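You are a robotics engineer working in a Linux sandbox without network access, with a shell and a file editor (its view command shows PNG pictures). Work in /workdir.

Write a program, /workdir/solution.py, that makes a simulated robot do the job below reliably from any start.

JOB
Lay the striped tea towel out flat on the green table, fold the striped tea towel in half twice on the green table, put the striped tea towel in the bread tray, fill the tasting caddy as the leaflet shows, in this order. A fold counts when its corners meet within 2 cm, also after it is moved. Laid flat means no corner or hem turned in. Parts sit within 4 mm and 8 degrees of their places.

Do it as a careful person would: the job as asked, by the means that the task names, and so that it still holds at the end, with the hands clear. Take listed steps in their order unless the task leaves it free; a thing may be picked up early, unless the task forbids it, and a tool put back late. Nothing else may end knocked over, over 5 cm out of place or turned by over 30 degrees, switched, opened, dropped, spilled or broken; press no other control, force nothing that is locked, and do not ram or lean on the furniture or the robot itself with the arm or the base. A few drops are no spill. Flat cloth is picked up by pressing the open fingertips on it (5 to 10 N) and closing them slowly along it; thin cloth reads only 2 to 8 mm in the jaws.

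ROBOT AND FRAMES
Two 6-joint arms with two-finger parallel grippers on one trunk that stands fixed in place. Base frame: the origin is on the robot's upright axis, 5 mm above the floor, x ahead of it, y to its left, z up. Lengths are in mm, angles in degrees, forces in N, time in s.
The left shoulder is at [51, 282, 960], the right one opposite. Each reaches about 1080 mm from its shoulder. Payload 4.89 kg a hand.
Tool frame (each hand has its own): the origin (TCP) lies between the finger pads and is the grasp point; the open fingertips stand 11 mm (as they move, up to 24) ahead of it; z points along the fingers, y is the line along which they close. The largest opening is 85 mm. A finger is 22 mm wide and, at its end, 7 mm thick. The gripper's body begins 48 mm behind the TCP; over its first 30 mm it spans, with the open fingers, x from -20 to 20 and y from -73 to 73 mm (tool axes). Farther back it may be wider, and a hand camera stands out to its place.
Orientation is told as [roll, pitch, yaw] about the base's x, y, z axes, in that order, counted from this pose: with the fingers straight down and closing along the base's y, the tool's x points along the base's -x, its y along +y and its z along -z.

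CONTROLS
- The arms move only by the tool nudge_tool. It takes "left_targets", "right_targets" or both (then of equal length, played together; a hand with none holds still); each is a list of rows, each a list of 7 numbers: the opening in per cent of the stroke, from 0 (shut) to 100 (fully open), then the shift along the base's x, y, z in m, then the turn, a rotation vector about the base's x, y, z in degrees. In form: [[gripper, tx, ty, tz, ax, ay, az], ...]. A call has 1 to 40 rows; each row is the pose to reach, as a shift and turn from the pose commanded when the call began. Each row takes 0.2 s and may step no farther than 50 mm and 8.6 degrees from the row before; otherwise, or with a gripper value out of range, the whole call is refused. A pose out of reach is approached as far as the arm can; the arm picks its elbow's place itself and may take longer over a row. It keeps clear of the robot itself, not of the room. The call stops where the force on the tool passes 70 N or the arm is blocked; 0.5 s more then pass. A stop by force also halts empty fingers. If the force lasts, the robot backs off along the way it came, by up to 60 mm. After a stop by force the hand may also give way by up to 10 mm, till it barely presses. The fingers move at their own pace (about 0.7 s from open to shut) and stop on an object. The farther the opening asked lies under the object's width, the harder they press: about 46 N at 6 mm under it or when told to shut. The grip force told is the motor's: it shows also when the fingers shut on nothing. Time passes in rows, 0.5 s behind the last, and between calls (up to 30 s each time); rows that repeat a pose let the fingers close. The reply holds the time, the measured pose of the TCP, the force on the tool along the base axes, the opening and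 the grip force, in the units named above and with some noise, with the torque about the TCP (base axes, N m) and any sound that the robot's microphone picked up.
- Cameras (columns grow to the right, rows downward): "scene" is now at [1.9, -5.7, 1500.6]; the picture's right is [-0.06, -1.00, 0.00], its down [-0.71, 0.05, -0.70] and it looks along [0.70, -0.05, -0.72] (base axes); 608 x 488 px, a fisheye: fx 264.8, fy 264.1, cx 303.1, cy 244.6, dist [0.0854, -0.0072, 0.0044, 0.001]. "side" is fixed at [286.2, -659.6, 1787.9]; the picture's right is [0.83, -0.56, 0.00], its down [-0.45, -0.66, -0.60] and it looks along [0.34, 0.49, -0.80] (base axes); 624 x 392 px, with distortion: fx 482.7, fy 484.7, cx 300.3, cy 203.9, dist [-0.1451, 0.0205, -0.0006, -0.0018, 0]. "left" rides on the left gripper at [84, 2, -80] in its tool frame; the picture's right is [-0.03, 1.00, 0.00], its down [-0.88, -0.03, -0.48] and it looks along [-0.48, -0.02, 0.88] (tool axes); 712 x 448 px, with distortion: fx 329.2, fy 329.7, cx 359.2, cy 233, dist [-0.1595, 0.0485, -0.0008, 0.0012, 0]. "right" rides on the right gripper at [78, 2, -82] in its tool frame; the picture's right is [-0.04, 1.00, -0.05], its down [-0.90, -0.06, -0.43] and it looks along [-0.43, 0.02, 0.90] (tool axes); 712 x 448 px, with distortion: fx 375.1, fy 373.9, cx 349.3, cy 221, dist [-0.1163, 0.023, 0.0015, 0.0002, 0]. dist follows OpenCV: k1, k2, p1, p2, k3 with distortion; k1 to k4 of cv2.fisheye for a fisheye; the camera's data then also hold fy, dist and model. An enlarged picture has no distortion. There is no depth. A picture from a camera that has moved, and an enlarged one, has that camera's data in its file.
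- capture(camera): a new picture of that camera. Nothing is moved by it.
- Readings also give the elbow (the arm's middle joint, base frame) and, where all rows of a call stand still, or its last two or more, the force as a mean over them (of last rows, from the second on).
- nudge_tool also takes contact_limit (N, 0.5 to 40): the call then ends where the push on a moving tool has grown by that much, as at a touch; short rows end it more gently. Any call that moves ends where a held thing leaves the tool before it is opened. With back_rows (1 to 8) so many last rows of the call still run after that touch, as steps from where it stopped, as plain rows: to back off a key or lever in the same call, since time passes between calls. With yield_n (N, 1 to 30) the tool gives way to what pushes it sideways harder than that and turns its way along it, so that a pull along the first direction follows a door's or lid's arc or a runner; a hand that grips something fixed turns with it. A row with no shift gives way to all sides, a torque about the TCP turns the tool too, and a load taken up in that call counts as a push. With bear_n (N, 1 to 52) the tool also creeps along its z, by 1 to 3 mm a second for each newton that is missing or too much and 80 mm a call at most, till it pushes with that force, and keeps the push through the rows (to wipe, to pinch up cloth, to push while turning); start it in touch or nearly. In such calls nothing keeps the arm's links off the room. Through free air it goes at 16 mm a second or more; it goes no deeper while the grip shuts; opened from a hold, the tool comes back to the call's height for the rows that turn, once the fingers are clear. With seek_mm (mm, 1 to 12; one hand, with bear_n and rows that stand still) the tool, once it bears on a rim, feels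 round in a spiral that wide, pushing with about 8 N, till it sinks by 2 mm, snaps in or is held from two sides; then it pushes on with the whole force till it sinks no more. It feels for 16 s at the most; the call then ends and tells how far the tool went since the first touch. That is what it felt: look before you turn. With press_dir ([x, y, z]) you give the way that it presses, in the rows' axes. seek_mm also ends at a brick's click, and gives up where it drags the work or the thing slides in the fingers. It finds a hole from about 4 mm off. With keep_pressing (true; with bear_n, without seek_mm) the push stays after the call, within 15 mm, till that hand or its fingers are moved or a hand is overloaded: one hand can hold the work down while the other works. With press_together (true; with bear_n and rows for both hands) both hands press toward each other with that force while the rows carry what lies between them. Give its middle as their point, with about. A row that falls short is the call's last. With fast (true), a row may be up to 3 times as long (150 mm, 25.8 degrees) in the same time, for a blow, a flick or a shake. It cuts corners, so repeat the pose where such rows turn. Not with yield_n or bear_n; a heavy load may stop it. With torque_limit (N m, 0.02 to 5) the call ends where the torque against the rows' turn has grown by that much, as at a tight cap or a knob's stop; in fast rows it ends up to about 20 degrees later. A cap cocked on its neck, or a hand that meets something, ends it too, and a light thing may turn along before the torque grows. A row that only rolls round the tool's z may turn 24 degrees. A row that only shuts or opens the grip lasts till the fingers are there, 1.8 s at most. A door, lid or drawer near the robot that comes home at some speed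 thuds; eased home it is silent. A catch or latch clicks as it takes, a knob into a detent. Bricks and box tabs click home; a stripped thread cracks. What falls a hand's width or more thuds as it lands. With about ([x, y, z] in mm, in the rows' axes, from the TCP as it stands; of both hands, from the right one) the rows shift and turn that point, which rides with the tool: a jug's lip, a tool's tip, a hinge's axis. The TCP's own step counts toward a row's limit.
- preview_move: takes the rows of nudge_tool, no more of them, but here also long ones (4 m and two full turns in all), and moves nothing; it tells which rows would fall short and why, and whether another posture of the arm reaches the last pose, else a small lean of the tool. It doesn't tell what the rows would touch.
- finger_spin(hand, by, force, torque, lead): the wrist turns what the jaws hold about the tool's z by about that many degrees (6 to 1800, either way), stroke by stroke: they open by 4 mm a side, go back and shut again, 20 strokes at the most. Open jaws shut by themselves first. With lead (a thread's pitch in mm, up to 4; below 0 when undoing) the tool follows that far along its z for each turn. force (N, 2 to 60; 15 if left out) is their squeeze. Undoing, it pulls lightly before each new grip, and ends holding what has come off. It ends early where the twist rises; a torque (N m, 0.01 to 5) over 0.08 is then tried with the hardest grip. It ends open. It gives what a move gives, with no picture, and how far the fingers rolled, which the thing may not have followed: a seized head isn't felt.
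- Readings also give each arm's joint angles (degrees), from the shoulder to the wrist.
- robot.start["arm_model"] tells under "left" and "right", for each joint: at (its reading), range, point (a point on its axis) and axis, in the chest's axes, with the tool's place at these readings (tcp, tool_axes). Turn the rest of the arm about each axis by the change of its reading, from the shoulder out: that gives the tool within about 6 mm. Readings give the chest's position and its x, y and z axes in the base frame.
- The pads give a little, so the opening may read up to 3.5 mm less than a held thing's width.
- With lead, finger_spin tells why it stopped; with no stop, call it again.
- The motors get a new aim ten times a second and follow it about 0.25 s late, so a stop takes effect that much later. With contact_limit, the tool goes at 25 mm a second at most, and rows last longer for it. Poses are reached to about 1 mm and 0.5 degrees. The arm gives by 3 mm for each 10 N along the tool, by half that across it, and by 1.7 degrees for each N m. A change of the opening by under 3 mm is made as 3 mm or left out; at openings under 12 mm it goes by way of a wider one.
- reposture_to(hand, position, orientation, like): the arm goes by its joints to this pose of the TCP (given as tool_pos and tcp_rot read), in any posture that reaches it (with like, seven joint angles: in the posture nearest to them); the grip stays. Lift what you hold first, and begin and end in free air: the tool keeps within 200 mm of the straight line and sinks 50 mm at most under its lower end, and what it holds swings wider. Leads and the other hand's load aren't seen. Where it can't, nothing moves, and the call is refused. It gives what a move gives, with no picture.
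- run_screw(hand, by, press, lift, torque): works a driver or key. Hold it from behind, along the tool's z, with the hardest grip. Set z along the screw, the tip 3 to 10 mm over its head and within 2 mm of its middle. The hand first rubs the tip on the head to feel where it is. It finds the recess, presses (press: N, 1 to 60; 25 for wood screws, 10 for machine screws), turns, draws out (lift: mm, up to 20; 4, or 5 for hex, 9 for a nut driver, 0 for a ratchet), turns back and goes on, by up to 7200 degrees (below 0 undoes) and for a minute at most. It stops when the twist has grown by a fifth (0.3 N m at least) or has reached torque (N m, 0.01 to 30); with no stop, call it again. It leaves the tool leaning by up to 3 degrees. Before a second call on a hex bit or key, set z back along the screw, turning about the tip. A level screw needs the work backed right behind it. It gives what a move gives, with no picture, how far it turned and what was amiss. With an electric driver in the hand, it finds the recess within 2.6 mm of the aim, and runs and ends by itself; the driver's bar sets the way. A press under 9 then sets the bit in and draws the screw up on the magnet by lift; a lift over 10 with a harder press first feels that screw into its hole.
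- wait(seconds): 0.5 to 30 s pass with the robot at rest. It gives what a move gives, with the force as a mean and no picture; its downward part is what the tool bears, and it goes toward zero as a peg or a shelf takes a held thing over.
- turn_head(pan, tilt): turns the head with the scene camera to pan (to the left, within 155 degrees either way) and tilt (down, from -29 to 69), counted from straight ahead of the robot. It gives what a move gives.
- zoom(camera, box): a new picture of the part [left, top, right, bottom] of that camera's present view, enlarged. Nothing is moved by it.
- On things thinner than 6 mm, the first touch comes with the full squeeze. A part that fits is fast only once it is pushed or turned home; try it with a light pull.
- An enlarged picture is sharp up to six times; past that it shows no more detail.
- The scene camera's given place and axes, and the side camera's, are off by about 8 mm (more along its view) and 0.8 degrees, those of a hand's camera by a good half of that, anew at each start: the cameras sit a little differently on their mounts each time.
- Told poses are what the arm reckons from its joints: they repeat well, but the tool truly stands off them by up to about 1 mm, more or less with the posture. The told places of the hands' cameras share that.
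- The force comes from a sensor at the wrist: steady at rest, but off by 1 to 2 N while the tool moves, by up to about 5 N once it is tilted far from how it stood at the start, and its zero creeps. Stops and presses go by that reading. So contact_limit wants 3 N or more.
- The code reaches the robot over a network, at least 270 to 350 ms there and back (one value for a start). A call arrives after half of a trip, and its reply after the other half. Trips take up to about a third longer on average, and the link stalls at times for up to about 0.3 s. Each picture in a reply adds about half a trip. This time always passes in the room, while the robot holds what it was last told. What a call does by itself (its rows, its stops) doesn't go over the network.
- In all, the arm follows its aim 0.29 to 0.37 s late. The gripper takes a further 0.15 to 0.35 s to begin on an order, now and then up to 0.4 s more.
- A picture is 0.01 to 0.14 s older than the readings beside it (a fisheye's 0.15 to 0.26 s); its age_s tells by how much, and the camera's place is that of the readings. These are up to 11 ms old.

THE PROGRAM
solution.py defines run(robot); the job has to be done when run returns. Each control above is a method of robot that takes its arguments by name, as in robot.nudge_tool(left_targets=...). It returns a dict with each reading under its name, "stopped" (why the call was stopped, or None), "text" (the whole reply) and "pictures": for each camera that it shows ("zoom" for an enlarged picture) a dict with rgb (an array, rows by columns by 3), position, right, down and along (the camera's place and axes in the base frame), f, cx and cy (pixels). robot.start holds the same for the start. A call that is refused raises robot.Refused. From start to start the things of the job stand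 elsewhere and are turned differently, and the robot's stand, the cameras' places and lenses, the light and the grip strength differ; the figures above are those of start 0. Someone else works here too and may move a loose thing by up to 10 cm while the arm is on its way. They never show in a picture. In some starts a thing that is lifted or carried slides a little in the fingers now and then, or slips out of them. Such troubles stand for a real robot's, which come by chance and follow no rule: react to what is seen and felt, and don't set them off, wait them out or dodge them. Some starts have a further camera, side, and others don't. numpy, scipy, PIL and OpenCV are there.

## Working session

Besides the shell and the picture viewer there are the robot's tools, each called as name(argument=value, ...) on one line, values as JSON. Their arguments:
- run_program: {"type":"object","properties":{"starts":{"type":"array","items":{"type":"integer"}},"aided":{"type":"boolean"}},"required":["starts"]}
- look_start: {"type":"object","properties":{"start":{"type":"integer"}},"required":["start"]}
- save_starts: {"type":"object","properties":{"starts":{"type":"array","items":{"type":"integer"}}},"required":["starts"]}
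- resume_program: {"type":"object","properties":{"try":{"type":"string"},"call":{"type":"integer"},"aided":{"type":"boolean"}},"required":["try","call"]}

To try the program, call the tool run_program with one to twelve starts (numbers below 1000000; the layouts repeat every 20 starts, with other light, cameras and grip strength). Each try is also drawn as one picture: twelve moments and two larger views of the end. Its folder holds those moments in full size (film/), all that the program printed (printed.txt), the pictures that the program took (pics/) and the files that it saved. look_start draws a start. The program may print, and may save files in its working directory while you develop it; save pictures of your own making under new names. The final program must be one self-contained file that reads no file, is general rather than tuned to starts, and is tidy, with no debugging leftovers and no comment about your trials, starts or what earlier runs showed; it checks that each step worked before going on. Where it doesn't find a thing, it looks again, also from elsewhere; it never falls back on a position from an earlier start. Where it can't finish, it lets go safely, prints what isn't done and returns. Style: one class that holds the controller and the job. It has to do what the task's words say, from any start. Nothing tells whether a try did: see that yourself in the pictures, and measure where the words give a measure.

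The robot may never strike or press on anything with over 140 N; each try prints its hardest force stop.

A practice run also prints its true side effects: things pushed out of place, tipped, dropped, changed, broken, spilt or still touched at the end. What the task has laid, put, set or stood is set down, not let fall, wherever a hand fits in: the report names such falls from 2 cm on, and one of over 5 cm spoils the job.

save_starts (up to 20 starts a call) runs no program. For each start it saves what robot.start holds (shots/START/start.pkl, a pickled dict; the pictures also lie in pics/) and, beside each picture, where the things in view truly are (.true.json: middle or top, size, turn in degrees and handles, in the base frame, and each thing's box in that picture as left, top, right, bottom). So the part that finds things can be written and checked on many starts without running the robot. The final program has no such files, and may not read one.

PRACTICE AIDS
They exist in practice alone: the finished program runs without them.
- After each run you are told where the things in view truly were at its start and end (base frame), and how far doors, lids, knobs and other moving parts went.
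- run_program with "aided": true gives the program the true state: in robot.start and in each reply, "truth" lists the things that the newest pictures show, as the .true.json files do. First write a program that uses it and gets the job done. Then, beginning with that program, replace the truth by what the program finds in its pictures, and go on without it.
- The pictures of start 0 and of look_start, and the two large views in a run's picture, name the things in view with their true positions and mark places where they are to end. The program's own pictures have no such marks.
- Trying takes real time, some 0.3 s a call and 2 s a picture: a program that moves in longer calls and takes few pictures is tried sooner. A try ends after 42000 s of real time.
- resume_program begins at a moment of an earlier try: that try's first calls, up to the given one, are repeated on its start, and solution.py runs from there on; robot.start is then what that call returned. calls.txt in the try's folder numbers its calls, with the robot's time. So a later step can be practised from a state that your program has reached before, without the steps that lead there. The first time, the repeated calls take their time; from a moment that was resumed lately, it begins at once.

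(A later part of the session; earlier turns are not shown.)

```bash
cd /workdir && cat dev.py dj.py exp.py solution.py; ls; nproc; free -g
```

```text
"""development helpers: recorder, loader"""
import pickle,glob,json,time,os,sys,cv2,numpy as np
def load_core():
    ns={}
    for f in sorted(glob.glob('/workdir/src/*.py')): pass
    src=''.join(open(f).read() for f in sorted(glob.glob('/workdir/src/*.py')))
    open('/workdir/core.py','w').write(src)
class Rec:
    def __init__(s,robot):
        s._r=robot; s.start=dict(robot.start); s.Refused=robot.Refused; s.n=0; s.t0=time.time()
        if 'arm_model' not in s.start: s.start['arm_model']=pickle.load(open('/workdir/shots/0/start.pkl','rb'))['arm_model']
        s.truth=s.start.get('truth'); s.f=open('log.txt','a'); s.npic=0
        if 'left_tool_pos' not in s.start: s.start.update(robot.wait(seconds=0.5)); s.n+=1
        if not all(h in s.start.get('pictures',{}) for h in ('left','right')):
            s.start['pictures']={h:robot.capture(camera=h)['pictures'][h] for h in ('left','right')}; s.n+=2
    def log(s,*a):
        with np.printoptions(precision=1,suppress=True,linewidth=200): print(*a,file=s.f,flush=True)
    def thing(s,name): return [t for t in s.truth if name in t['name']]
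    def __getattr__(s,name):
        def call(**kw):
            t=time.time(); r=getattr(s._r,name)(**kw); s.n+=1
            if r.get('truth'): s.truth=r['truth']
            m=f"#{s.n} {name} t={r.get('clock')} real={time.time()-s.t0:.0f}"
            if name=='nudge_tool':
                for h in ('left','right'):
                    if h+'_targets' in kw: m+=f" {h[0].upper()}[{len(kw[h+'_targets'])}] {r[h+'_tool_pos']} {[round(x) for x in r[h+'_tcp_rot']]} F{r[h+'_wrist_force']} g{r[h+'_finger_gap']}"
                m+=' '+str({k:v for k,v in kw.items() if 'targets' not in k} or '')
                if r['stopped']: m+=' STOP '+r['stopped'][:90]
                extra=[l for l in r['text'].split('\n') if not l.startswith(('left_','right_','clock','chest','head','left joints','right joints')) and l.strip() and l not in (r['stopped'] or '')]
                if extra and not r['stopped']: m+=' TXT '+' | '.join(extra)[:200]
            elif name in('capture','zoom'):
                m+=f" {kw['camera']} pic{s.npic}"; s.npic+=1
                if r.get('truth') and s.thing('towel'): T=s.thing('towel')[0]; m+=f" TRUE {np.array(T['own_corners']).astype(int).tolist()} open {T['lies_open']} top {T['top_z']}"
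            s.log(m)
            with open('replies.pkl','ab') as f: pickle.dump((name,kw,{**r,'pictures':{c:{**p,'rgb':cv2.imencode('.png',p['rgb'],[cv2.IMWRITE_PNG_COMPRESSION,1])[1]} for c,p in r.get('pictures',{}).items()}}),f)
            return r
        return call
def pics(run):
    out=[]
    for f in sorted(glob.glob(run+'/pics/*.png'),key=lambda f:int(os.path.basename(f).split('_')[0])):
        if os.path.basename(f).startswith('000'): continue
        out.append(f)
    return out
def pic(f):
    p=json.load(open(f[:-4]+'.json')); p['rgb']=cv2.imread(f)[...,::-1].copy(); return p
def replies(run):
    out=[]
    with open(run+'/replies.pkl','rb') as f:
        while True:
            try: out.append(pickle.load(f))
            except EOFError: return out
def sheet(name,ims,cols,rgb=True):
    H=max(i.shape[0] for i in ims); W=max(i.shape[1] for i in ims)
    ims=[np.dstack([i]*3) if i.ndim==2 else i for i in ims]
    ims=[np.pad(i,((0,H-i.shape[0]+2),(0,W-i.shape[1]+2),(0,0))) for i in ims]
    ims+=[ims[0]*0]*(-len(ims)%cols)
    im=np.vstack([np.hstack(ims[i:i+cols]) for i in range(0,len(ims),cols)]).astype(np.uint8)
    cv2.imwrite(name,im[...,::-1] if rgb else im)
def label(im,t,p=(4,16)):
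    im=np.ascontiguousarray(im); cv2.putText(im,str(t),p,0,.55,(255,0,255),2); return im
def offline(cls=None):
    import core,types
    st=pickle.load(open('/workdir/shots/0/start.pkl','rb'))
    return (cls or core.TeaTable)(types.SimpleNamespace(start=st,log=lambda *a:None))
def sub(f,a,b,n=1):
    p=glob.glob(f'/workdir/src/{f}*.py')[0]; s=open(p).read(); assert s.count(a)>=1 and (n==0 or s.count(a)==n),(f,a,s.count(a)); open(p,'w').write(s.replace(a,b)); load_core()
def redef(f,code):
    """replace (or append) the functions given in code in src file f"""
    import re
    p=glob.glob(f'/workdir/src/{f}*.py')[0]; s=open(p).read()
    ind=re.search(r'^( *)def ',code,re.M).group(1)
    for part in re.split(rf'^(?={ind}def )',code,flags=re.M):
        if not part.strip(): continue
        name=re.match(r' *def (\w+)',part).group(1); part=part.rstrip('\n')+'\n'
        m=re.search(rf'^{ind}def {name}\(.*\n(?:\n*{ind}    .*\n)*',s,re.M)
        s=s[:m.start()]+part+s[m.end():] if m else s+('\n' if ind else '\n\n')+part
    open(p,'w').write(s); load_core()
def undef(f,*names):
    import re
    p=glob.glob(f'/workdir/src/{f}*.py')[0]; s=open(p).read()
    for name in names:
        m=re.search(rf'(?<=\n)\n+^( {{0,4}})def {name}\(.*\n(?:\n*\1    .*\n)*',s,re.M); s=s[:m.start()]+s[m.end():]
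    open(p,'w').write(s); load_core()

def decode(r): return {**r,'pictures':{c:{**p,'rgb':cv2.imdecode(p['rgb'],1)} for c,p in r['pictures'].items()}}
def save(j,name):
    pickle.dump({**{k:v for k,v in j.__dict__.items() if k!='robot' and not callable(v)},'ncall':j.robot.n},open(f'state_{name}.pkl','wb')); j.robot.log('STATE',name,'call',j.robot.n)
def restore(j,run,name,live=True):
    d=pickle.load(open(f'/workdir/runs/{run}/state_{name}.pkl','rb'))
    if live: j.robot.n+=d['ncall']
    j.__dict__.update(d); return j
def startno(): return int(os.getcwd().split('start')[-1].split('_')[0])
def trace(cls,*names):
    for n in names:
        def w(self,*a,_f=getattr(cls,n),_n=n,**k):
            t=time.process_time(); r=_f(self,*a,**k); self.robot.log('>>',_n,str(short(a))[:420],'=',short(r),f'cpu {time.process_time()-t:.1f}'); return r
        setattr(cls,n,w)
def short(x):
    if isinstance(x,dict): return {k:short(v) for k,v in x.items() if k not in('rgb',)} if 'rgb' not in x else 'view'
    if isinstance(x,(list,tuple)): return [short(v) for v in x]
    if isinstance(x,np.ndarray): return np.round(x.astype(float),1).tolist() if x.size<9 else 'arr'
    if isinstance(x,(float,np.floating)): return round(float(x),2)
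    if isinstance(x,(np.bool_,np.integer)): return x.item()
    return x
if __name__=='__main__': load_core()
"""dev subclass with logging"""
from core import *
from dev import *
def towel_img(j,t,C=None):
    P=grid(t['low'],t['low']+659.5); S=[sample(v,at(P,j.floor+NAP)) for v in t['views']]
    w=np.array([s[1]+1e-3 for s in S])[...,None]; im=((np.array([s[0] for s in S])*w).sum(0)/w.sum(0)).astype(np.uint8)
    im=np.ascontiguousarray(im)
    for p in (outline(t['mask']).astype(int)[::3] if t['mask'].any() else []): im[p[1],p[0]]=(255,255,0)
    for c in t['tips']:
        if c['likeness']>.25:
            q=(c['point']-t['low']).astype(int); cv2.line(im,tuple(q),tuple((q+30*heading(c['short'])).astype(int)),(255,0,255),1)
            cv2.putText(im,f"{c['likeness']*100:.0f}",tuple((q+-22*heading(c['inward'])+[-14,5]).astype(int)),0,.45,(0,0,0),1)
    if C is not None:
        for k,p in enumerate(C):
            q=(p[:2]-t['low']).astype(int); cv2.circle(im,tuple(q),3,(0,0,255),-1); cv2.putText(im,str(k),tuple(q+4),0,.45,(0,0,255),1)
    return im[110:550,50:560]
class J(TeaTable):
    nsee=0; ndbg=0; film=('taut',)
    def C(s): return np.array(s.robot.thing('towel')[0]['own_corners']) if s.robot.truth and s.robot.thing('towel') else None
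    def read_towel(s,*a,**k):
        t=super().read_towel(*a,**k); s.nsee+=1
        kind='top' if len(a[0])>1 else 'one' if a[0][0]['origin'][2]>s.floor+330 else 'close'
        cv2.imwrite(f'see{s.nsee:02d}_{kind}.png',towel_img(s,t,s.C())[...,::-1])
        pickle.dump(({'views':t['views']},s.C()),open(f'see{s.nsee:02d}.pkl','wb')); save(s,f'see{s.nsee:02d}')
        s.robot.log('TC',kind,tc(s) if s.C() is not None else None,s.C() is not None and [s.robot.thing('towel')[0][k] for k in('lies_open','top_z')])
        return t
    limit=4500
    def see_towel(s,*a):
        if time.time()-s.robot.t0>s.limit and s.done==0: raise Trouble('dev time limit')
        return super().see_towel(*a)
    def debug(s,name,*a):
        s.robot.log('DBG',name,short(a))
        if name not in s.film: return
        s.nsee+=1
        if not hasattr(s,'sv'): s.sv=make_view(s.robot.capture(camera='scene')['pictures']['scene']); s.sv['rgb']=s.sv['rgb'][:1,:1]
        m=np.mean([s.pose(h)[0] for h in s.holders() or HANDS],0)
        p=project(s.sv,at(m,(m[2]+s.floor)/2)); b=(np.r_[p-75,p+75]).astype(int).tolist()
        cv2.imwrite(f'see{s.nsee:02d}_{name}.png',s.robot.zoom(camera='scene',box=b)['pictures']['zoom']['rgb'][...,::-1])
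        if s.C() is not None: s.robot.log('TC',name,tc(s))
trace(TeaTable,'spot_part','carry_part','survey','pinch','take_tip','fetch_corner','trail','unfurl','lay_out','take_overhang','shift_tray','see_things','is_spread','put_in_tray','fill_caddy','slide','rub','sweep','square','halve')

def resume(robot,run,name,call,cls=None):
    r=Rec(robot); j=(cls or J)(r); keep={k:getattr(j,k) for k in('state','aim','opening')}
    restore(j,run,name,False); j.__dict__.update(keep); r.n+=call; j.nsee=0
    j.opening={h:0.0 if j.gap(h)<10 else j.gap(h) for h in HANDS}
    return r,j

def variant():
    for k in range(20):
        try: os.mkdir(f'/workdir/var/{k}'); print('variant',k); return k
        except FileExistsError: pass
def tc(j):
    C=j.C(); return np.c_[j.on_table(C),C[:,2]-j.floor].round().astype(int).tolist()

def whole(robot):
    r=Rec(robot); j=J(r)
    try: j.work()
    finally: r.log('END done',j.done); save(j,'end')
from dj import *
def tools(j):
    way=heading(j.ahead)
    def H(h,d,z,span,lean=0,yaw=None): return np.array([*j.spot(d,j.bed+SIDE[h]*span/2),z,j.hold(h)[3] if yaw is None else j.ahead+yaw*SIDE[h],*lean*way])
    def go(*S,**o): return j.lead({h:[H(h,*s) for s in S] for h in HANDS},**o)
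    return go
def snap(j,name,hands=HANDS):
    for h in hands:
        j.nsee+=1; cv2.imwrite(f'see{j.nsee:02d}_{name}{h[0]}.png',j.robot.capture(camera=h)['pictures'][h]['rgb'][100:,130:580,::-1])
    if j.C() is not None: j.robot.log('TC',name,tc(j))
def fold(j,starts,ends,inset=8.,side=30.,tilt=45.,beyond=0.,drop=10.,pics=True):
    ways=[unit(e-s) for s,e in zip(starts,ends)]
    holds=take(j,starts,ways,inset,side)
    tracks={}
    for (hand,hold),end,other,way in zip(holds.items(),ends,ends[::-1],ways):
        goal=np.array([*end+(beyond-inset)*way+side*unit(other-end),drop,hold[3],*-tilt*way])
        narrow=np.r_[10*unit(other-end),0,0,0,0]
        rise=dist(goal[:2],hold[:2])*np.eye(6)[2]
        tracks[hand]=[hold+share*(goal-hold)+height*rise+narrow*(share<1) for share,height in ((0.06,0.08),(0.5,0.47),(0.92,0.08),(1,0))]
    j.lead({h:tracks[h][:2] for h in HANDS},speed=90); j.debug('up')
    j.lead({h:tracks[h][2:] for h in HANDS},speed=90,settle=1); j.debug('down')
    if pics: snap(j,'down',['left'])
    j.let_go(HANDS)
    return True

def take(j,starts,ways,inset,side,turnby=0):
    spots=[(s+inset*w+side*unit(o-s),bearing(w)+turnby) for s,o,w in zip(starts,starts[::-1],ways)]
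    holds=j.plan_pinch(spots,strict=3); j.robot.log('HOLDS',short(holds))
    j.hover(holds); j.pinch(holds); j.robot.log('NOTE gaps',[j.gap(h) for h in holds])
    for h,w in zip(holds,ways):
        if not j.has_cloth(h):
            holds[h][:2]+=6*w; j.pinch({h:holds[h]}); j.robot.log('NOTE again',h,j.gap(h))
    assert len(j.holders())==2
    return holds
def jaws(j,name,h):
    p,R=j.pose(h); j.nsee+=1
    if not hasattr(j,'jawpx'): j.jawpx={}
    if h not in j.jawpx: j.jawpx[h]=project(j.look(h),p+20*R[:,2])
    c=j.jawpx[h]; b=np.r_[c-[130,120],c+[130,100]].astype(int).tolist()
    cv2.imwrite(f'see{j.nsee:02d}_{name}{h[0]}.png',j.robot.zoom(camera=h,box=b)['pictures']['zoom']['rgb'][::-1,::-1,::-1])
    j.robot.log('TC',name,h,j.gap(h),j.state[h+'_gripper_force'],tc(j) if j.C() is not None else None)
def call_of(run,name): return pickle.load(open(f'/workdir/runs/{run}/state_{name}.pkl','rb'))['ncall']
def scoop(j,tips,d=28.,op=40.,strict=3,hands=HANDS):
    """tips: [(point, inward bearing)]"""
    spots=[(p+(d-op/2)*heading(b),b+90) for p,b in tips]
    if len(tips)==2: spots=[(s,y if heading(y)@(o[0]-s)>0 else y+180) for (s,y),o in zip(spots,spots[::-1])]
    holds=j.plan_pinch(spots,hands,strict=strict); j.robot.log('HOLDS',short(holds))
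    j.hover(holds)
    j.move({h:[j.waypoint(holds[h]+[0,0,z,0,0,0],op) for z in (50,14)] for h in holds},speed=120)
    rows={h:[(*j.aim[h],op)]*6+[(j.aim[h][0]+at(heading(b),0)*op/2*s,j.aim[h][1],op*(1-o)) for s,o in ((0,.2),(.2,.4),(.4,.6),(.6,1),(.85,1),(1,1),(1,1))] for h,(p,b) in zip(holds,tips)}
    j.play(rows,bear_n=7,press_dir=[0,0,-1]); j.robot.log('NOTE gaps',[j.gap(h) for h in holds],[short(j.hold(h)) for h in holds])
    return {h:j.hold(h) for h in holds}
def release(j,outs,op=22.,sweep=38.):
    j.move({h:[(None,None,op)] for h in outs},settle=1)
    j.lead({h:[j.hold(h)+[*sweep*o,6,0,0,0],j.hold(h)+[*(sweep+5)*o,80,0,0,0]] for h,o in outs.items()},speed=70)
def fold2(j,starts,ends,alpha=45.,d=28.,tilt=20.,drop=8.,beyond=0.,side=18.):
    ways=[unit(e-s) for s,e in zip(starts,ends)]; hems=[unit(o-s) for s,o in zip(starts,starts[::-1])]
    c,s_=heading(alpha); off=side*(1-alpha/45)
    holds=scoop(j,[(s+off*u,bearing(c*w+s_*u)) for s,w,u in zip(starts,ways,hems)],d)
    j.robot.capture(camera='left'); j.robot.log('TC scooped',tc(j))
    assert len(j.holders())==2
    tracks={}; outs={}
    for (hand,hold),end,other,w,u in zip(holds.items(),ends,ends[::-1],ways,hems):
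        u2=unit(other-end); outs[hand]=c*w-s_*u2
        yaw=hold[3]+wrap(bearing(outs[hand])-bearing(c*w+s_*u))
        goal=np.array([*end+beyond*w+off*u2-(d-4)*outs[hand],drop,yaw,*-tilt*w])
        narrow=np.r_[4*u2,0,0,0,0]; rise=dist(goal[:2],hold[:2])*np.eye(6)[2]
        tracks[hand]=[hold+share*(goal-hold)+height*rise+narrow*(share<1) for share,height in ((0.06,0.08),(0.5,0.48),(0.92,0.08),(1,0))]
    j.lead({h:tracks[h][:2] for h in HANDS},speed=90); j.debug('up')
    j.lead({h:tracks[h][2:] for h in HANDS},speed=90,settle=1)
    for h in HANDS: jaws(j,'down',h)
    release(j,outs)
def shift_tray(j,v):
    mid,ang,l,w=j.tray; u=unit(v); q=placed(u,0.,-ang); t=1/np.max(abs(q)/(np.array([l,w])/2))
    R=attitude(j.ahead)
    j.swing('left',j.fingertips(mid+(t-55)*u,16,R,0.0))
    j.move({'left':[j.fingertips(mid+(t-24)*u+v,16,R,0.0)]},speed=50,settle=2); j.robot.log('NOTE tray',j.force('left'))
    j.move({'left':[j.fingertips(mid+(t-34)*u+v,130,R,0.0)]})
    j.tray=(mid+v,ang,l,w)
def halve(j,a,b,hang,depth,inset=22.):
    u=unit(b-a); spots=[(a+inset*u,bearing(u)),(b-inset*u,bearing(-u))]; span=dist(a,b)-2*inset
    holds=j.plan_pinch(spots,strict=3); j.robot.log('HOLDS',short(holds))
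    j.hover(holds); j.pinch(holds); j.robot.log('NOTE gaps',[j.gap(h) for h in holds])
    for k in range(2):
      for h,w in zip(holds,(u,-u)):
        if not j.has_cloth(h):
            jaws(j,'miss',h); holds[h][:2]+=4*w; j.pinch({h:holds[h]}); j.robot.log('NOTE again',h,j.gap(h))
    assert len(j.holders())==2
    for h in HANDS: jaws(j,'pinch',h)
    span=dist(*(holds[h][:2] for h in HANDS))
    mid=(a+b)/2; line=bearing(holds['left'][:2]-holds['right'][:2]); spin=wrap(j.ahead+90-line)
    def H(h,m,z,s): return np.array([*m+SIDE[h]*span/2*heading(line+s*spin),z,holds[h][3]+s*spin,0,0])
    def go(*S,**o): j.lead({h:[H(h,*s) for s in S] for h in HANDS},**o)
    go((mid,hang+50,0),speed=80,settle=1); j.debug('up')
    out=j.spot(-45,j.bed)
    go(*[(mid+s*(out-mid),hang+50,s) for s in (.25,.5,.75,1)],(out,70,1),speed=110,settle=2)
    go((j.spot(40,j.bed),45,1),(j.spot(depth-30,j.bed),25,1),(j.spot(depth,j.bed),6,1),speed=90,settle=1); j.debug('laid')
    j.let_go(HANDS,26.)
def poise(j,places,z=12):
    """shut fingers over places"""
    j.move({h:[(None,None,0.0)] for h in places})
    H={h:np.array([*p,z,j.hold(h)[3],0,0]) for h,p in places.items()}
    j.lead({h:[raised(j.hold(h),max(0,60-j.hold(h)[2])),raised(H[h],50),H[h]] for h in H},speed=180)
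def rub(j,shifts,N=5,n=4,**o):
    j.play({h:[(j.aim[h][0]+at(v,0)*s,j.aim[h][1],0.0) for s in [0]*6+list(np.linspace(0,1,n+1))+[1]] for h,v in shifts.items()},bear_n=N,press_dir=[0,0,-1],**o)
def lift(j,hands=HANDS): j.move({h:[(j.aim[h][0]+50*UP,None,None)] for h in hands},speed=120)
def measure(j,depth=210):
    t=j.see_towel(depth); Q=j.corners_of(t); cr=Q[0]+Q[3]-Q[1]-Q[2]; w=Q[2]+Q[3]-Q[0]-Q[1]
    j.robot.log('NOTE quad',j.on_table(Q).round().tolist(),'L,W',round(np.hypot(*w)/2),round(np.hypot(*cr)/2),'shear',round(wrap(bearing(w)+90-bearing(cr),180),1))
    return t,Q
def closeup(j,h,p,yaw,name,height=170,back=15,off=45,size=55):
    j.swing(h,j.vantage(h,p,yaw,height,back,off),settle=1)
    v=j.look(h,at(p+size*ring(8),j.floor+5)); j.nsee+=1
    cv2.imwrite(f'see{j.nsee:02d}_{name}.png',v['rgb'][::-1,::-1,::-1]); j.robot.log('TC',name,tc(j)); return v
def scoop2(j,tips,d=30.,op=46.,hands=HANDS,N=8):
    spots=[(p+(d-op/2)*heading(b),b+90) for p,b in tips]
    if len(tips)==2: spots=[(s,y if heading(y)@(o[0]-s)>0 else y+180) for (s,y),o in zip(spots,spots[::-1])]
    holds=j.plan_pinch(spots,hands,strict=3); j.robot.log('HOLDS',short(holds))
    j.hover(holds)
    j.move({h:[j.waypoint(holds[h]+[0,0,z,0,0,0],op) for z in (50,18)] for h in holds},speed=120)
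    rows={h:[(*j.aim[h],op)]*7+[(j.aim[h][0]+at(heading(b),0)*(op-6)/2*s,j.aim[h][1],op*(1-o)) for s,o in ((.17,.15),(.35,.3),(.52,.45),(.7,.6),(1,1),(1,1),(1,1))] for h,(p,b) in zip(holds,tips)}
    j.play(rows,bear_n=N,press_dir=[0,0,-1]); j.debug('scooped')
    return {h:j.hold(h) for h in holds}
def sweep(j,Q,k,lift=7.0,far=82,hold=0):
    c=Q[k]; hand='left' if k in(0,3) else 'right'; hem=unit(Q[k^1]-c); side=unit(Q[3-k]-c); way=-unit(hem+side)
    places={hand:c-70*way,OTHER[hand]:c+190*hem+70*side}
    j.move({hand:[(None,None,0.0)],OTHER[hand]:[(None,None,24.0)]})
    H={h:np.array([*p,13,j.hold(h)[3],0,0]) for h,p in places.items()}
    j.lead({h:[raised(H[h],50),H[h]] for h in H},speed=180)
    j.move({h:[(None,None,None)] for h in HANDS},settle=7,bear_n=9,press_dir=[0,0,-1])
    H={h:j.hold(h) for h in HANDS}; j.robot.log('NOTE',short(H))
    j.lead({hand:[raised(H[hand],lift),H[hand]+[*far*way,lift,0,0,0]],OTHER[hand]:[raised(H[OTHER[hand]],-2.5)]*2},speed=40,settle=1)
    if hold:
        j.move({hand:[(None,None,None)]},settle=6,bear_n=15,press_dir=[0,0,-1],keep_pressing=True); j.robot.wait(seconds=hold); j.robot.capture(camera=hand); j.robot.log('TC pressed',tc(j))
    j.move({h:[(j.aim[h][0]+40*UP,None,None),(j.aim[h][0]+60*UP,None,14.)] for h in HANDS},speed=120)
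import sys; sys.path.insert(0,"/workdir")
from dj import *
def run(robot):
    r=Rec(robot); j=J(r); j.limit=7000
    try: j.work()
    finally: r.log('END done',j.done); save(j,'end')
    if startno() in (61,62) and j.done==3:
        r.log('FETCH'); j.fetch_back(); j.see_towel(); j.withdraw()
__pycache__
cal5.pkl
core.py
dev.py
dj.py
e.py
exp.py
f0.py
f1.py
f2.py
fake.py
fimg.py
folds.py
lib0.py
lint.py
m.py
mont.py
pics
runs
s.sh
shots
solution.py
src
src_039
src_042
src_050
src_051
src_055
src_058
src_old
start0
story.py
t1.py
t10.py
t11.py
t12.py
t13.py
t14.py
t15.py
t16.py
t17.py
t18.py
t19.py
t2.py
t20.py
t21.py
t22.py
t23.py
t24.py
t25.py
t26.py
t27.py
t28.py
t29.py
t3.py
t30.py
t31.py
t32.py
t33.py
t34.py
t35.py
t36.py
t37.py
t38.py
t4.py
t5.py
t6.py
t7.py
t8.py
t9.py
v
var
2
               total        used        free      shared  buff/cache   available
Mem:               3           0           3           0           0           3
Swap:              0           0           0
```

```bash
cd /workdir && cat f2.py; python3 f2.py 058; cat folds.py; python3 folds.py 058
```

```text
import sys,glob,numpy as np
np.set_printoptions(precision=0,suppress=True)
for d in sorted(sum((glob.glob('runs/'+a+'*') for a in sys.argv[1:]),[])):
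    st=0
    for l in open(d+'/log.txt'):
        if l.startswith('TC top'):
            tc=np.array(eval(l[7:].split(']]')[0]+']]'),float)
            if st:
                top=[1,2] if b[:,0].argmin() in(1,2) else [0,3]; bot=[k for k in range(4) if k not in top]
                print(d[5:],'near est-true',E[0][:2]-b[top,:2].mean(0),'z',b[top,2],'far est-true',E[1][:2]-b[bot,:2].mean(0),'z',b[bot,2],'| bottom moved',(tc-b)[bot,:2].mean(0),'top-far est',tc[top,:2].mean(0)-E[1][:2],'z',tc[top,2],'top-bot',(tc[top].mean(0)-tc[bot].mean(0))[:2],'L/R aside',E[1][1::2]-E[0][1::2],'top moved',round((tc-b)[top,1].mean()),g); st=0
        if l.startswith('DBG ends'): E=np.array(eval(l[9:])); b=tc
        if l.startswith('DBG down'): st=1; g=l[9:].strip()
058_start61 near est-true [-3.  3.] z [ 0. -5.] far est-true [7. 1.] z [9. 2.] | bottom moved [3. 1.] top-far est [-2. -0.] z [16. 16.] top-bot [ 2. -0.] L/R aside [ 1. -3.] top moved 4 [[2.5, 2.5]]
058_start62 near est-true [-9.  5.] z [-3.  7.] far est-true [-2.  4.] z [5. 7.] | bottom moved [2. 2.] top-far est [-7.  2.] z [19.  9.] top-bot [-10.   4.] L/R aside [-2.  6.] top moved 5 [[2.4, 2.4]]
058_start63 near est-true [-10.  11.] z [-5. -5.] far est-true [4. 2.] z [1. 5.] | bottom moved [4. 2.] top-far est [-7. -4.] z [8. 5.] top-bot [-7. -4.] L/R aside [-9.  1.] top moved -2 [[2.9, 2.9]]
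058_start64 near est-true [-9.  2.] z [-8. 15.] far est-true [6. 4.] z [16. 16.] | bottom moved [15.  1.] top-far est [-14.   0.] z [26.  6.] top-bot [-22.   4.] L/R aside [1. 0.] top moved 2 [[10.4, 2.8]]
058_start65 near est-true [-7.  6.] z [-4. -2.] far est-true [ 3. 11.] z [12. 15.] | bottom moved [1. 4.] top-far est [-14.   6.] z [7. 5.] top-bot [-12.  12.] L/R aside [-9.  7.] top moved 4 [[2.3, 2.3]]
058_start66 near est-true [-4.  0.] z [-1. -2.] far est-true [ 6. -1.] z [10.  1.] | bottom moved [0. 1.] top-far est [-2.  4.] z [8. 9.] top-bot [4. 2.] L/R aside [-1.  0.] top moved 3 [[2.5, 2.5]]
058_start67 near est-true [-9.  5.] z [-1. -7.] far est-true [ 3. 15.] z [18.  1.] | bottom moved [13.  0.] top-far est [-5.  2.] z [ 9. 12.] top-bot [-16.  17.] L/R aside [-2.  7.] top moved 6 [[2.4, 2.4]]
058_start68 near est-true [-5. 12.] z [-5. -5.] far est-true [3. 2.] z [21.  4.] | bottom moved [2. 6.] top-far est [-7. -5.] z [11. 10.] top-bot [-6. -8.] L/R aside [-6.  3.] top moved 1 [[2.5, 2.5]]
058_start70 near est-true [-8. 13.] z [-10.   2.] far est-true [3. 1.] z [1. 3.] | bottom moved [1. 1.] top-far est [-15.  -1.] z [14.  7.] top-bot [-12.  -1.] L/R aside [-8.  7.] top moved 3 [[2.5, 2.5]]
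import sys,glob,numpy as np,itertools
for d in sorted(sum((glob.glob('runs/'+a+'*') for a in sys.argv[1:]),[])):
    out=[];tc=None;pin=before=''
    for l in open(d+'/log.txt'):
        if ' TRUE ' in l: C=np.array(eval(l.split('TRUE')[1].split('open')[0])); o=l.split('open')[1].split()[0]
        if l.startswith('TC top'): tc=np.array(eval(l[7:].split(']]')[0]+']]'))
        if l.startswith('DBG pinched'): pin=l[12:].strip(); before=o
        if l.startswith(('DBG folded','DBG tray','END')):
            D=lambda a,b:round(np.linalg.norm(C[a]-C[b]))
            s=f"{l.split()[1]} {before+' '+pin if 'fold' in l else ''} open {o} 03:{D(0,3)} 12:{D(1,2)} 01:{D(0,1)} 23:{D(2,3)} 02:{D(0,2)} 13:{D(1,3)} {l[11:].split(']')[0] if 'fold' in l else ''}"
            if 'fold' in l and D(0,1)<100:
                top=[1,2] if near in(1,2) else [0,3]; s+=f" top-bottom {(2*tc[top].mean(0)-2*tc.mean(0)).round().tolist()}"
            out.append(s)
        if l.startswith('DBG down'): near=tc[:,0].argmin()
    print(d[5:]); print('  '+'\n  '.join(out))
058_start61
  folded 0.92 [[2.5, 2.0]] open 0.48 03:11 12:9 01:283 23:282 02:290 13:275 [[9.2, 11.0
  folded 0.48 [[2.5, 2.5]] open 0.25 03:12 12:6 01:7 23:14 02:8 13:16 [[7.9, 5.5 top-bottom [2.0, -0.0, 10.0]
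  tray  open 0.25 03:9 12:6 01:8 23:16 02:9 13:15 
  done  open 0.25 03:9 12:6 01:8 23:16 02:9 13:15 
058_start62
  folded 0.97 [[2.4, 6.0]] open 0.49 03:6 12:9 01:289 23:289 02:289 13:289 [[5.4, 7.4
  folded 0.5 [[2.8, 2.4]] open 0.26 03:12 12:9 01:19 23:14 02:18 13:10 [[3.8, 6.5 top-bottom [-10.0, 4.0, 8.0]
  tray  open 0.25 03:12 12:6 01:18 23:14 02:19 13:10 
  done  open 0.25 03:12 12:6 01:18 23:14 02:19 13:10 
058_start63
  folded 0.97 [[2.9, 2.4]] open 0.51 03:6 12:6 01:289 23:292 02:295 13:286 [[6.5, 10.3
  folded 0.49 [[2.9, 2.9]] open 0.26 03:5 12:9 01:16 23:3 02:8 13:11 [[7.5, 4.7 top-bottom [-7.0, -4.0, 4.0]
  tray  open 0.26 03:3 12:8 01:14 23:4 02:6 13:12 
  done  open 0.26 03:3 12:8 01:14 23:4 02:6 13:12 
058_start64
  folded 0.98 [[2.8, 7.1]] open 0.51 03:7 12:18 01:289 23:272 02:279 13:281 [[2.4, 9.1
  folded 0.5 [[10.8, 2.8]] open 0.26 03:2 12:20 01:27 23:22 02:24 13:25 [[9.3, 2.3 top-bottom [-22.0, 4.0, 2.0]
  tray  open 0.26 03:4 12:15 01:26 23:17 02:20 13:23 
  done  open 0.26 03:4 12:15 01:26 23:17 02:20 13:23 
058_start65
  folded 0.96 [[2.1, 2.1]] open 0.5 03:2 12:4 01:286 23:287 02:288 13:285 [[9.0, 4.3
  folded 0.48 [[2.3, 2.3]] open 0.25 03:2 12:1 01:18 23:18 02:18 13:17 [[2.9, 11.7 top-bottom [-12.0, 12.0, -3.0]
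  tray  open 0.26 03:4 12:3 01:21 23:21 02:22 13:19 
  done  open 0.26 03:4 12:3 01:21 23:21 02:22 13:19 
058_start66
  folded 0.95 [[2.5, 2.1]] open 0.5 03:14 12:5 01:292 23:281 02:291 13:282 [[8.9, 5.6
  folded 0.49 [[2.5, 2.5]] open 0.25 03:10 12:5 01:4 23:11 02:7 13:13 [[3.8, 5.9 top-bottom [4.0, 2.0, 6.0]
  tray  open 0.26 03:8 12:6 01:4 23:9 02:6 13:10 
  done  open 0.26 03:8 12:6 01:4 23:9 02:6 13:10 
058_start67
  folded 0.93 [[2.4, 1.9]] open 0.5 03:31 12:12 01:284 23:290 02:295 13:278 [[14.6, 14.2
  folded 0.96 [[1.9, 1.9]] open 0.49 03:9 12:30 01:282 23:291 02:282 13:291 [[4.7, 7.9
  folded 0.5 [[2.4, 2.4]] open 0.25 03:4 12:27 01:33 23:21 02:20 13:31 [[7.6, 7.0 top-bottom [-16.0, 17.0, 2.0]
  tray  open 0.26 03:2 12:26 01:34 23:23 02:22 13:34 
  done  open 0.26 03:2 12:26 01:34 23:23 02:22 13:34 
058_start68
  folded 0.92 [[3.2, 2.1]] open 0.49 03:11 12:21 01:278 23:294 02:283 13:289 [[10.4, 12.2
  folded 0.94 [[2.1, 2.1]] open 0.51 03:5 12:20 01:288 23:290 02:293 13:285 [[9.5, 10.9
  folded 0.48 [[2.5, 2.5]] open 0.25 03:10 12:3 01:11 23:14 02:13 13:12 [[5.5, 9.1 top-bottom [-6.0, -8.0, 4.0]
  tray  open 0.25 03:10 12:5 01:9 23:14 02:10 13:12 
  done  open 0.25 03:10 12:5 01:9 23:14 02:10 13:12 
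058_start69
  done  open 0.53 03:246 12:293 01:11 23:98 02:295 13:240 
058_start70
  folded 0.98 [[4.0, 5.1]] open 0.5 03:4 12:6 01:295 23:292 02:295 13:292 [[8.1, 9.5
  folded 0.5 [[2.5, 2.5]] open 0.25 03:4 12:8 01:21 23:10 02:13 13:17 [[8.1, 2.9 top-bottom [-12.0, -1.0, 8.0]
  tray  open 0.24 03:2 12:11 01:20 23:9 02:10 13:18 
  done  open 0.24 03:2 12:11 01:20 23:9 02:10 13:18 
```

```bash
cd /workdir && cat src/n_survey.py; sed -n 1,70p src/c_things.py
```

```text
    # ------------------------------------------------------------ the table

    def tinted(self, view):
        """Add the table's shade, as this picture renders it, to a view."""
        image, seen = sample(view, at(self.cells[::3, ::3], self.floor))
        seen &= self.top[::3, ::3] & (image.max(axis=-1) > 45)
        return {**view, "table": table_shade(image[seen] if seen.sum() > 20 else view["rgb"])}

    def find_table(self, view):
        """The green top as a mask over the map's cells, and its near edge, from a view of all of it."""
        image, seen = sample(view, at(self.cells, self.floor))
        image = cv2.GaussianBlur(image, (0, 0), 1.5)
        shade = shades(image)
        seen = shrink(seen, 4) & (shade[..., 2] < np.median(shade[seen][:, 2]) + 0.05)
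        tint = shade - table_shade(image[seen])
        pieces = blobs(shrink(seen & (np.hypot(tint[..., 1], tint[..., 2]) < 0.065) & (tint[..., 0] > -0.35), 3), 9000)
        if not pieces:
            return False
        box = cv2.boxPoints(cv2.minAreaRect(np.vstack([outline(grow(piece, 3)) for piece in pieces])))
        self.top = cv2.fillConvexPoly(np.zeros(seen.shape, np.uint8), box.astype(np.int32), 1) > 0
        corners = self.cells[0, 0] + CELL * box
        right, left = sorted(sorted(corners, key=lambda p: p[0])[:2], key=lambda p: p[1])
        self.edge, self.ahead, self.breadth = (left + right) / 2, bearing(left - right) - 90, dist(left, right)
        return self.breadth > 500

    def spot(self, depth, left):
        """The point that lies so far behind the table's near edge and to the left of its middle."""
        return placed([depth, left], self.edge, self.ahead)

    def on_table(self, points):
        """The inverse of spot."""
        return placed(np.asarray(points)[..., :2] - self.edge, 0.0, -self.ahead)

    def cell_of(self, points):
        """Index of the map's cells at some points."""
        index = np.rint((np.asarray(points)[..., :2] - self.cells[0, 0]) / CELL).astype(int)
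        index = np.clip(index, 0, np.array(self.top.shape[::-1]) - 1)
        return index[..., 1], index[..., 0]

    def vantage(self, hand, target, yaw, height, back=0.0, off=12.0):
        """A waypoint whose camera, at a height, sees a target so many degrees off the vertical."""
        while True:
            axes = attitude(yaw, -back, yaw)
            camera = at(target - height * np.tan(np.radians(off)) * heading(yaw), self.floor + height)
            position = camera - axes @ self.arm[hand]["camera"] + 12 * UP
            if self.slack(hand, position, axes) > 8:
                return position, axes, 85.0
            if abs(wrap(yaw - self.outward(hand, target))) < 50 and back > -20:
                back, off = back - 3, off + 2
            else:
                target = target - 10 * heading(self.outward(hand, target))

    def survey(self):
        """Find the table, calibrate the hands' cameras over it and map what stands on it."""
        self.travel({hand: self.rest(hand) for hand in HANDS})
        for pan, tilt in ((0, 42), (8, 36), (-8, 48)):
            self.robot.turn_head(pan=pan, tilt=tilt)
            if self.find_table(self.look("scene", at([(520, 700), (520, -640), (1300, 0)], self.floor))):
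                break
        else:
            raise Trouble("the green table was not found")
        side = self.breadth / 2
        tour = [((200, 150, 0, 400, 5), (200, 150 - side, 0, 400, 5)),
                ((270, 60, -90, 380, 5), (270, 100 - side, 90, 360, 0)),
                ((300, 180, -45, 300, -10), (130, 160 - side, 20, 300, 0)),
                ((280, side - 190, 70, 400, 5), (280, 170 - side, -80, 360, 0)),
                ((370, 170, 0, 340, 8), (390, 160 - side, 0, 320, 8)),
                ((270, side - 180, -90, 400, 8), (270, 260 - side, 80, 360, 5))]
        shots, stances = [], []
        for stop in tour:
            self.travel({hand: self.vantage(hand, self.spot(depth, left), self.ahead + yaw, height, back)
                         for hand, (depth, left, yaw, height, back) in zip(HANDS, stop)}, settle=2)
            shots += [(hand, self.robot.capture(camera=hand)["pictures"][hand]) for hand in HANDS]
            stances += [self.stance()] * 2
        mounts, marks = calibrate(shots, self.floor)
        if len(marks) < 50:
            raise Trouble("the cameras show too little to be calibrated")
        self.mount.update(mounts)
        self.floor = np.percentile(marks[:, 2], 4) - 0.5
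        self.map_table([self.tinted(self.unmasked(*shot, stance)) for shot, stance in zip(shots, stances)])

    def bare_cells(self, views, points, height=0.0):
        """Where any of the views sees the bare table, and where any of them sees at all."""
        bare, covered = np.zeros((2, *points.shape[:2]), bool)
        for view in views:
            image, seen = sample(view, at(points, self.floor + height), cv2.GaussianBlur(view["rgb"], (0, 0), 0.7))
            bare |= seen & is_table(shades(image) - view["table"])
            covered |= seen
        return bare, covered

    def map_table(self, views):
        """Fix the table's edges, the leaflet, the tray, the caddy and the parts from calibrated views."""
        over = [view for view in views if self.on_table(view["origin"])[0] > 70]
        bare = blobs(grow(shrink(self.bare_cells(over, self.cells)[0] & grow(self.top, 25), 3), 3))[0]
        depth, left = self.on_table(self.cells[bare]).T
        strips = np.arange(left.min() + 30, left.max() - 30, 20)
        front = [self.spot(depth[abs(left - s) < 10].min(), s) for s in strips]
        dx, dy, *point = cv2.fitLine(np.float32(front), cv2.DIST_L1, 0, 0.01, 0.001)[:, 0].astype(float)
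        self.edge, self.ahead = np.array(point), wrap(bearing([dx, dy]) - 90, 180)
        depth, left = self.on_table(self.cells[bare]).T
        far, (right_end, left_end) = np.percentile(depth, 99.8), np.percentile(left, [0.2, 99.8])
        self.edge, self.breadth = self.spot(0, (left_end + right_end) / 2), left_end - right_end
        depth, left = np.moveaxis(self.on_table(self.cells), -1, 0)
        self.top = (depth > 0) & (depth < far) & (abs(left) < self.breadth / 2)
        self.map_leaflet(self.top & ~self.bare_cells(views, self.cells)[0], depth > far - 60)
        self.touch_table(bare)
        if not self.note_things(views):
            self.see_things()

    def caddies(self, views, low, high):
        """Where some views show the caddy, leaving out its pictures on the leaflet."""
        return [fit for view in views for fit in find_caddies(view, self.floor, low, high)
                if self.top[self.cell_of(fit[:2])] and not self.leaflet[self.cell_of(fit[:2])]]

    def note_things(self, views):
        """Note where the views show the caddy, the tray and the parts; tell whether all of them are known."""
        low, high = self.cells[self.top].min(axis=0) - 60, self.cells[self.top].max(axis=0) + 60
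        caddies = self.caddies(views, low, high)
        trays = [t for t in (find_tray(view, self.floor, low, high) for view in views) if t is not None]
        if not caddies or not trays:
            return False
        if self.caddy is None:
            self.scale = float(np.median([caddy[3] for caddy in caddies]))
        self.caddy = min(caddies, key=lambda c: sum(dist(c[:2], other[:2]) for other in caddies))
        self.tray = min(trays, key=lambda t: sum(dist(t[0], other[0]) for other in trays))
        self.note_parts(views, low, high)
        return len(self.parts) == len(SOCKETS)

    def see_things(self):
        """Look at both ends of the table, from as many sides as it takes to find all the things again."""
        views, side = [], self.breadth / 2
        for depth, yaw, height in ((260, 85, 400), (230, 0, 400), (370, 60, 360), (130, 30, 360), (280, -80, 360)):
            self.travel({hand: self.vantage(hand, self.spot(depth, SIDE[hand] * (side - 150)),
                                            self.ahead - SIDE[hand] * yaw, height, 8, 10) for hand in HANDS}, settle=2)
            views += [self.look(hand) for hand in HANDS]
            if len(views) > 2 and self.note_things(views):
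                return
        if self.caddy is None:
            raise Trouble("the caddy or the tray was not found")

    def things_moved(self, views):
        """Whether the views show bare table where the tray, the caddy or a part is thought to stand."""
        bare = self.bare_cells(views, self.cells)[0]
        return (any(bare[shrink(ground, 3)].mean() > 0.04 for ground in (self.covers(*self.tray), self.under_caddy()))
                or any(self.is_gone(part, views) for part in self.parts))

    def is_gone(self, part, views):
        """Whether the views show the table where a part's foot and its top should be."""
        return all(self.bare_cells(views, part["place"] + radius * self.scale * ring(24)[None], height)[0].mean() > 0.8
                   for radius, height in ((9, 0.0), (15.5, PART_HEIGHT[part["kind"]] * self.scale)))

    def map_leaflet(self, taken, rear):
        """The height of the leaflet, which leans back from its foot at the rear of the table."""
        self.leaflet = np.zeros(taken.shape)
        for piece in blobs(shrink(taken | ~self.top, 16) & self.top, 1500):
            if (piece & rear).sum() > 1000:
                depth, left = self.on_table(self.cells[grow(piece, 16) & self.top]).T
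                strips = np.arange(left.min() + 40, left.max() - 40, 10)
                foot = np.float32([(s, depth[abs(left - s) < 5].min()) for s in strips])
                dx, dy, x, y = cv2.fitLine(foot, cv2.DIST_L1, 0, 0.01, 0.001)[:, 0]
                depth, left = np.moveaxis(self.on_table(self.cells), -1, 0)
                behind = depth - y - (left - x) * dy / dx
                self.leaflet = np.clip(12 + 2.2 * behind, 0, 320) * (behind > 0) * grow(piece, 24)
                return

    def touch_table(self, bare):
        """Feel the table's height with shut fingers, at a bare place."""
        room = ndimage.distance_transform_edt(bare & self.top)
        room[np.linalg.norm(self.cells - self.arm["left"]["base"][:2], axis=-1) > 860] = 0
        place = self.cells[np.unravel_index(room.argmax(), room.shape)]
        self.travel({"left": self.fingertips(place, 12, attitude(), 0.0), "right": self.rest("right")}, settle=2)
        idle = self.force("left")[2]
        if not self.move({"left": [self.fingertips(place, -10, attitude(), 0.0)]}, speed=8, contact_limit=4):
            self.floor = self.pose("left")[0][2] - tip_reach(0) + 0.05 * (self.force("left")[2] - idle)
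        self.travel({"left": self.rest("left")})

    def sightings(self, views, low, high):
        """The parts that some views show standing on the green table or in the caddy, the clearest first."""
        groups, feet = [], SOCKET_FLOOR * self.scale * self.under_caddy()
        for view in views:
            for kind, place, clarity in find_parts(view, self.floor, low, high, self.scale):
                if self.top[self.cell_of(place)] and not self.leaflet[self.cell_of(place)]:
                    sight = view["origin"] - at(place, self.floor + PART_HEIGHT[kind] * self.scale)
                    place = place + feet[self.cell_of(place)] * sight[:2] / sight[2]
                    group = next((g for g in groups if g[0][0] == kind and dist(g[0][1], place) < 8), None)
                    if group is None:
                        groups.append([(kind, place, clarity)])
                    else:
                        group.append((kind, place, clarity))
        parts = []
        for group in sorted(groups, key=lambda g: -sum(clarity ** 6 for _, _, clarity in g)):
            place = np.median([place for _, place, _ in group], axis=0)
            if max(clarity for _, _, clarity in group) > 0.8 and all(dist(place, p["place"]) > 33 for p in parts):
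                parts.append({"kind": group[0][0], "place": place, "foot": feet[self.cell_of(place)]})
        return parts

    def note_parts(self, views, low, high):
        """Bring the list of parts up to date with what the views show."""
        seen = self.sightings(views, low, high)
        for old in self.parts:
            if not self.is_gone(old, views) and all(dist(old["place"], part["place"]) > 30 for part in seen):
                seen.append(old)
        self.parts = [part for kind in PART_HEIGHT
                      for part in [p for p in seen if p["kind"] == kind][:3 if kind == "pot" else 1]]

    def covers(self, middle, angle, length, width):
        """The map's cells under a rectangle."""
        return np.all(abs(placed(self.cells - middle, 0.0, -angle)) < [length / 2, width / 2], axis=-1)

    def relief(self, parts, tray=True):
        """Heights of what stands on the table; the neighbouring tables count as full."""
        depth, left = np.moveaxis(self.on_table(self.cells), -1, 0)
        beside = abs(left) - self.breadth / 2
        heights = np.maximum(self.leaflet, (beside > 15) * np.where(depth > 190, 170.0, 33.0 * (depth > 0)))
        if tray:
            heights[self.covers(*self.tray)] = TRAY_HEIGHT + 4
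            heights[shrink(self.covers(*self.tray), 13 / CELL)] = TRAY_FLOOR
        heights[self.under_caddy()] = 25
        for part in parts:
            heights[np.linalg.norm(self.cells - part["place"], axis=-1) < 18.5 * self.scale] = 54 + part["foot"]
        return heights

    def room_map(self, heights):
        """For each of the LEVELS, the distance from each cell to anything that reaches above that level."""
        return np.array([CELL * cv2.distanceTransform((heights <= level).astype(np.uint8), cv2.DIST_L2, 5)
                         .clip(0, 400) for level in LEVELS])

    def clearance(self, room, balls):
        """The least sideways distance from some balls to what stands around them."""
        bottom = balls[:, 2] - 0.75 * balls[:, 3] - self.floor
        level = np.clip(np.searchsorted(LEVELS, bottom) - 1, 0, len(LEVELS) - 1)
        return float((room[(level, *self.cell_of(balls))] - balls[:, 3]).min())

    def under_caddy(self):
        return self.covers(self.caddy[:2], self.caddy[2], 177 * self.scale, 130 * self.scale)


# ---------------------------------------------------------------- things on the table

JARS = ("red", "orange", "purple")
PART_RADIUS, POT_BORE = 17.4, 14.3
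PART_HEIGHT = {"pot": 47.9, "red": 42.4, "orange": 42.4, "purple": 42.4}
TRAY_HEIGHT, TRAY_FLOOR = 30.0, 5.0
SOCKET_PITCH, SOCKET_RADIUS, SOCKET_HEIGHT, SOCKET_FLOOR = 55.6, 24.5, 21.9, 11.0
CADDY_CLARITY = 0.6
LABELS = np.array([(column * SOCKET_PITCH, -58.5) for column in (-1, 0, 1)])
SOCKETS = SOCKET_PITCH * np.array([(column, row) for row in (0.5, -0.5) for column in (-1, 0, 1)])


def disc(radius):
    return cv2.getStructuringElement(cv2.MORPH_ELLIPSE, (2 * int(radius) + 1,) * 2)


def grow(mask, radius):
    return cv2.dilate(mask.astype(np.uint8), disc(radius)) > 0


def shrink(mask, radius):
    return cv2.erode(mask.astype(np.uint8), disc(radius)) > 0


def blobs(mask, least=1):
    """The connected parts of a mask, largest first."""
    labels, _ = ndimage.label(mask)
    sizes = np.bincount(labels.ravel())[1:]
    return [labels == k + 1 for k in np.argsort(-sizes) if sizes[k] >= least]


def outline(mask):
    contours, _ = cv2.findContours(mask.astype(np.uint8), cv2.RETR_EXTERNAL, cv2.CHAIN_APPROX_NONE)
    return max(contours, key=len)[:, 0].astype(np.float32)


def ring(count):
    return heading(np.arange(count) * 360.0 / count).T


def placed(points, middle, angle):
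    """Points of a thing's own frame in the base frame."""
    return np.asarray(points, float) @ np.array([heading(angle), heading(angle + 90)]) + middle


def shades(rgb):
    """Log lightness (of green), redness and blueness; a limit on the saturation makes cameras more alike."""
    rgb = np.asarray(rgb, np.float32)
    log = np.log(np.maximum(rgb, 0.2 * rgb.max(axis=-1, keepdims=True)) + 8)
    return np.stack([log[..., 1], log[..., 0] - log[..., 1], log[..., 2] - log[..., 1]], axis=-1)


def table_shade(rgb):
    """The shade of the table among some pixels: the least red one that is common."""
    shade = shades(rgb).reshape(-1, 3)
    shade = shade[abs(shade[:, 1] - np.percentile(shade[:, 1], 15)) <= 0.07]
    return np.median(shade, axis=0)


def is_table(tint):
    """Which pixels show the table top, lit or in shadow; a tint is a shade less the table's."""
    return (tint[..., 1] < 0.1) & (tint[..., 2] < 0.15) & (tint[..., 0] > -1.5)


def colour_name(tint):
    """The kind of part whose top has this tint; the caddy's wood is darker in red than the lids."""
    angle, strength = hue(tint)
    glow = tint[0] + tint[1]
```

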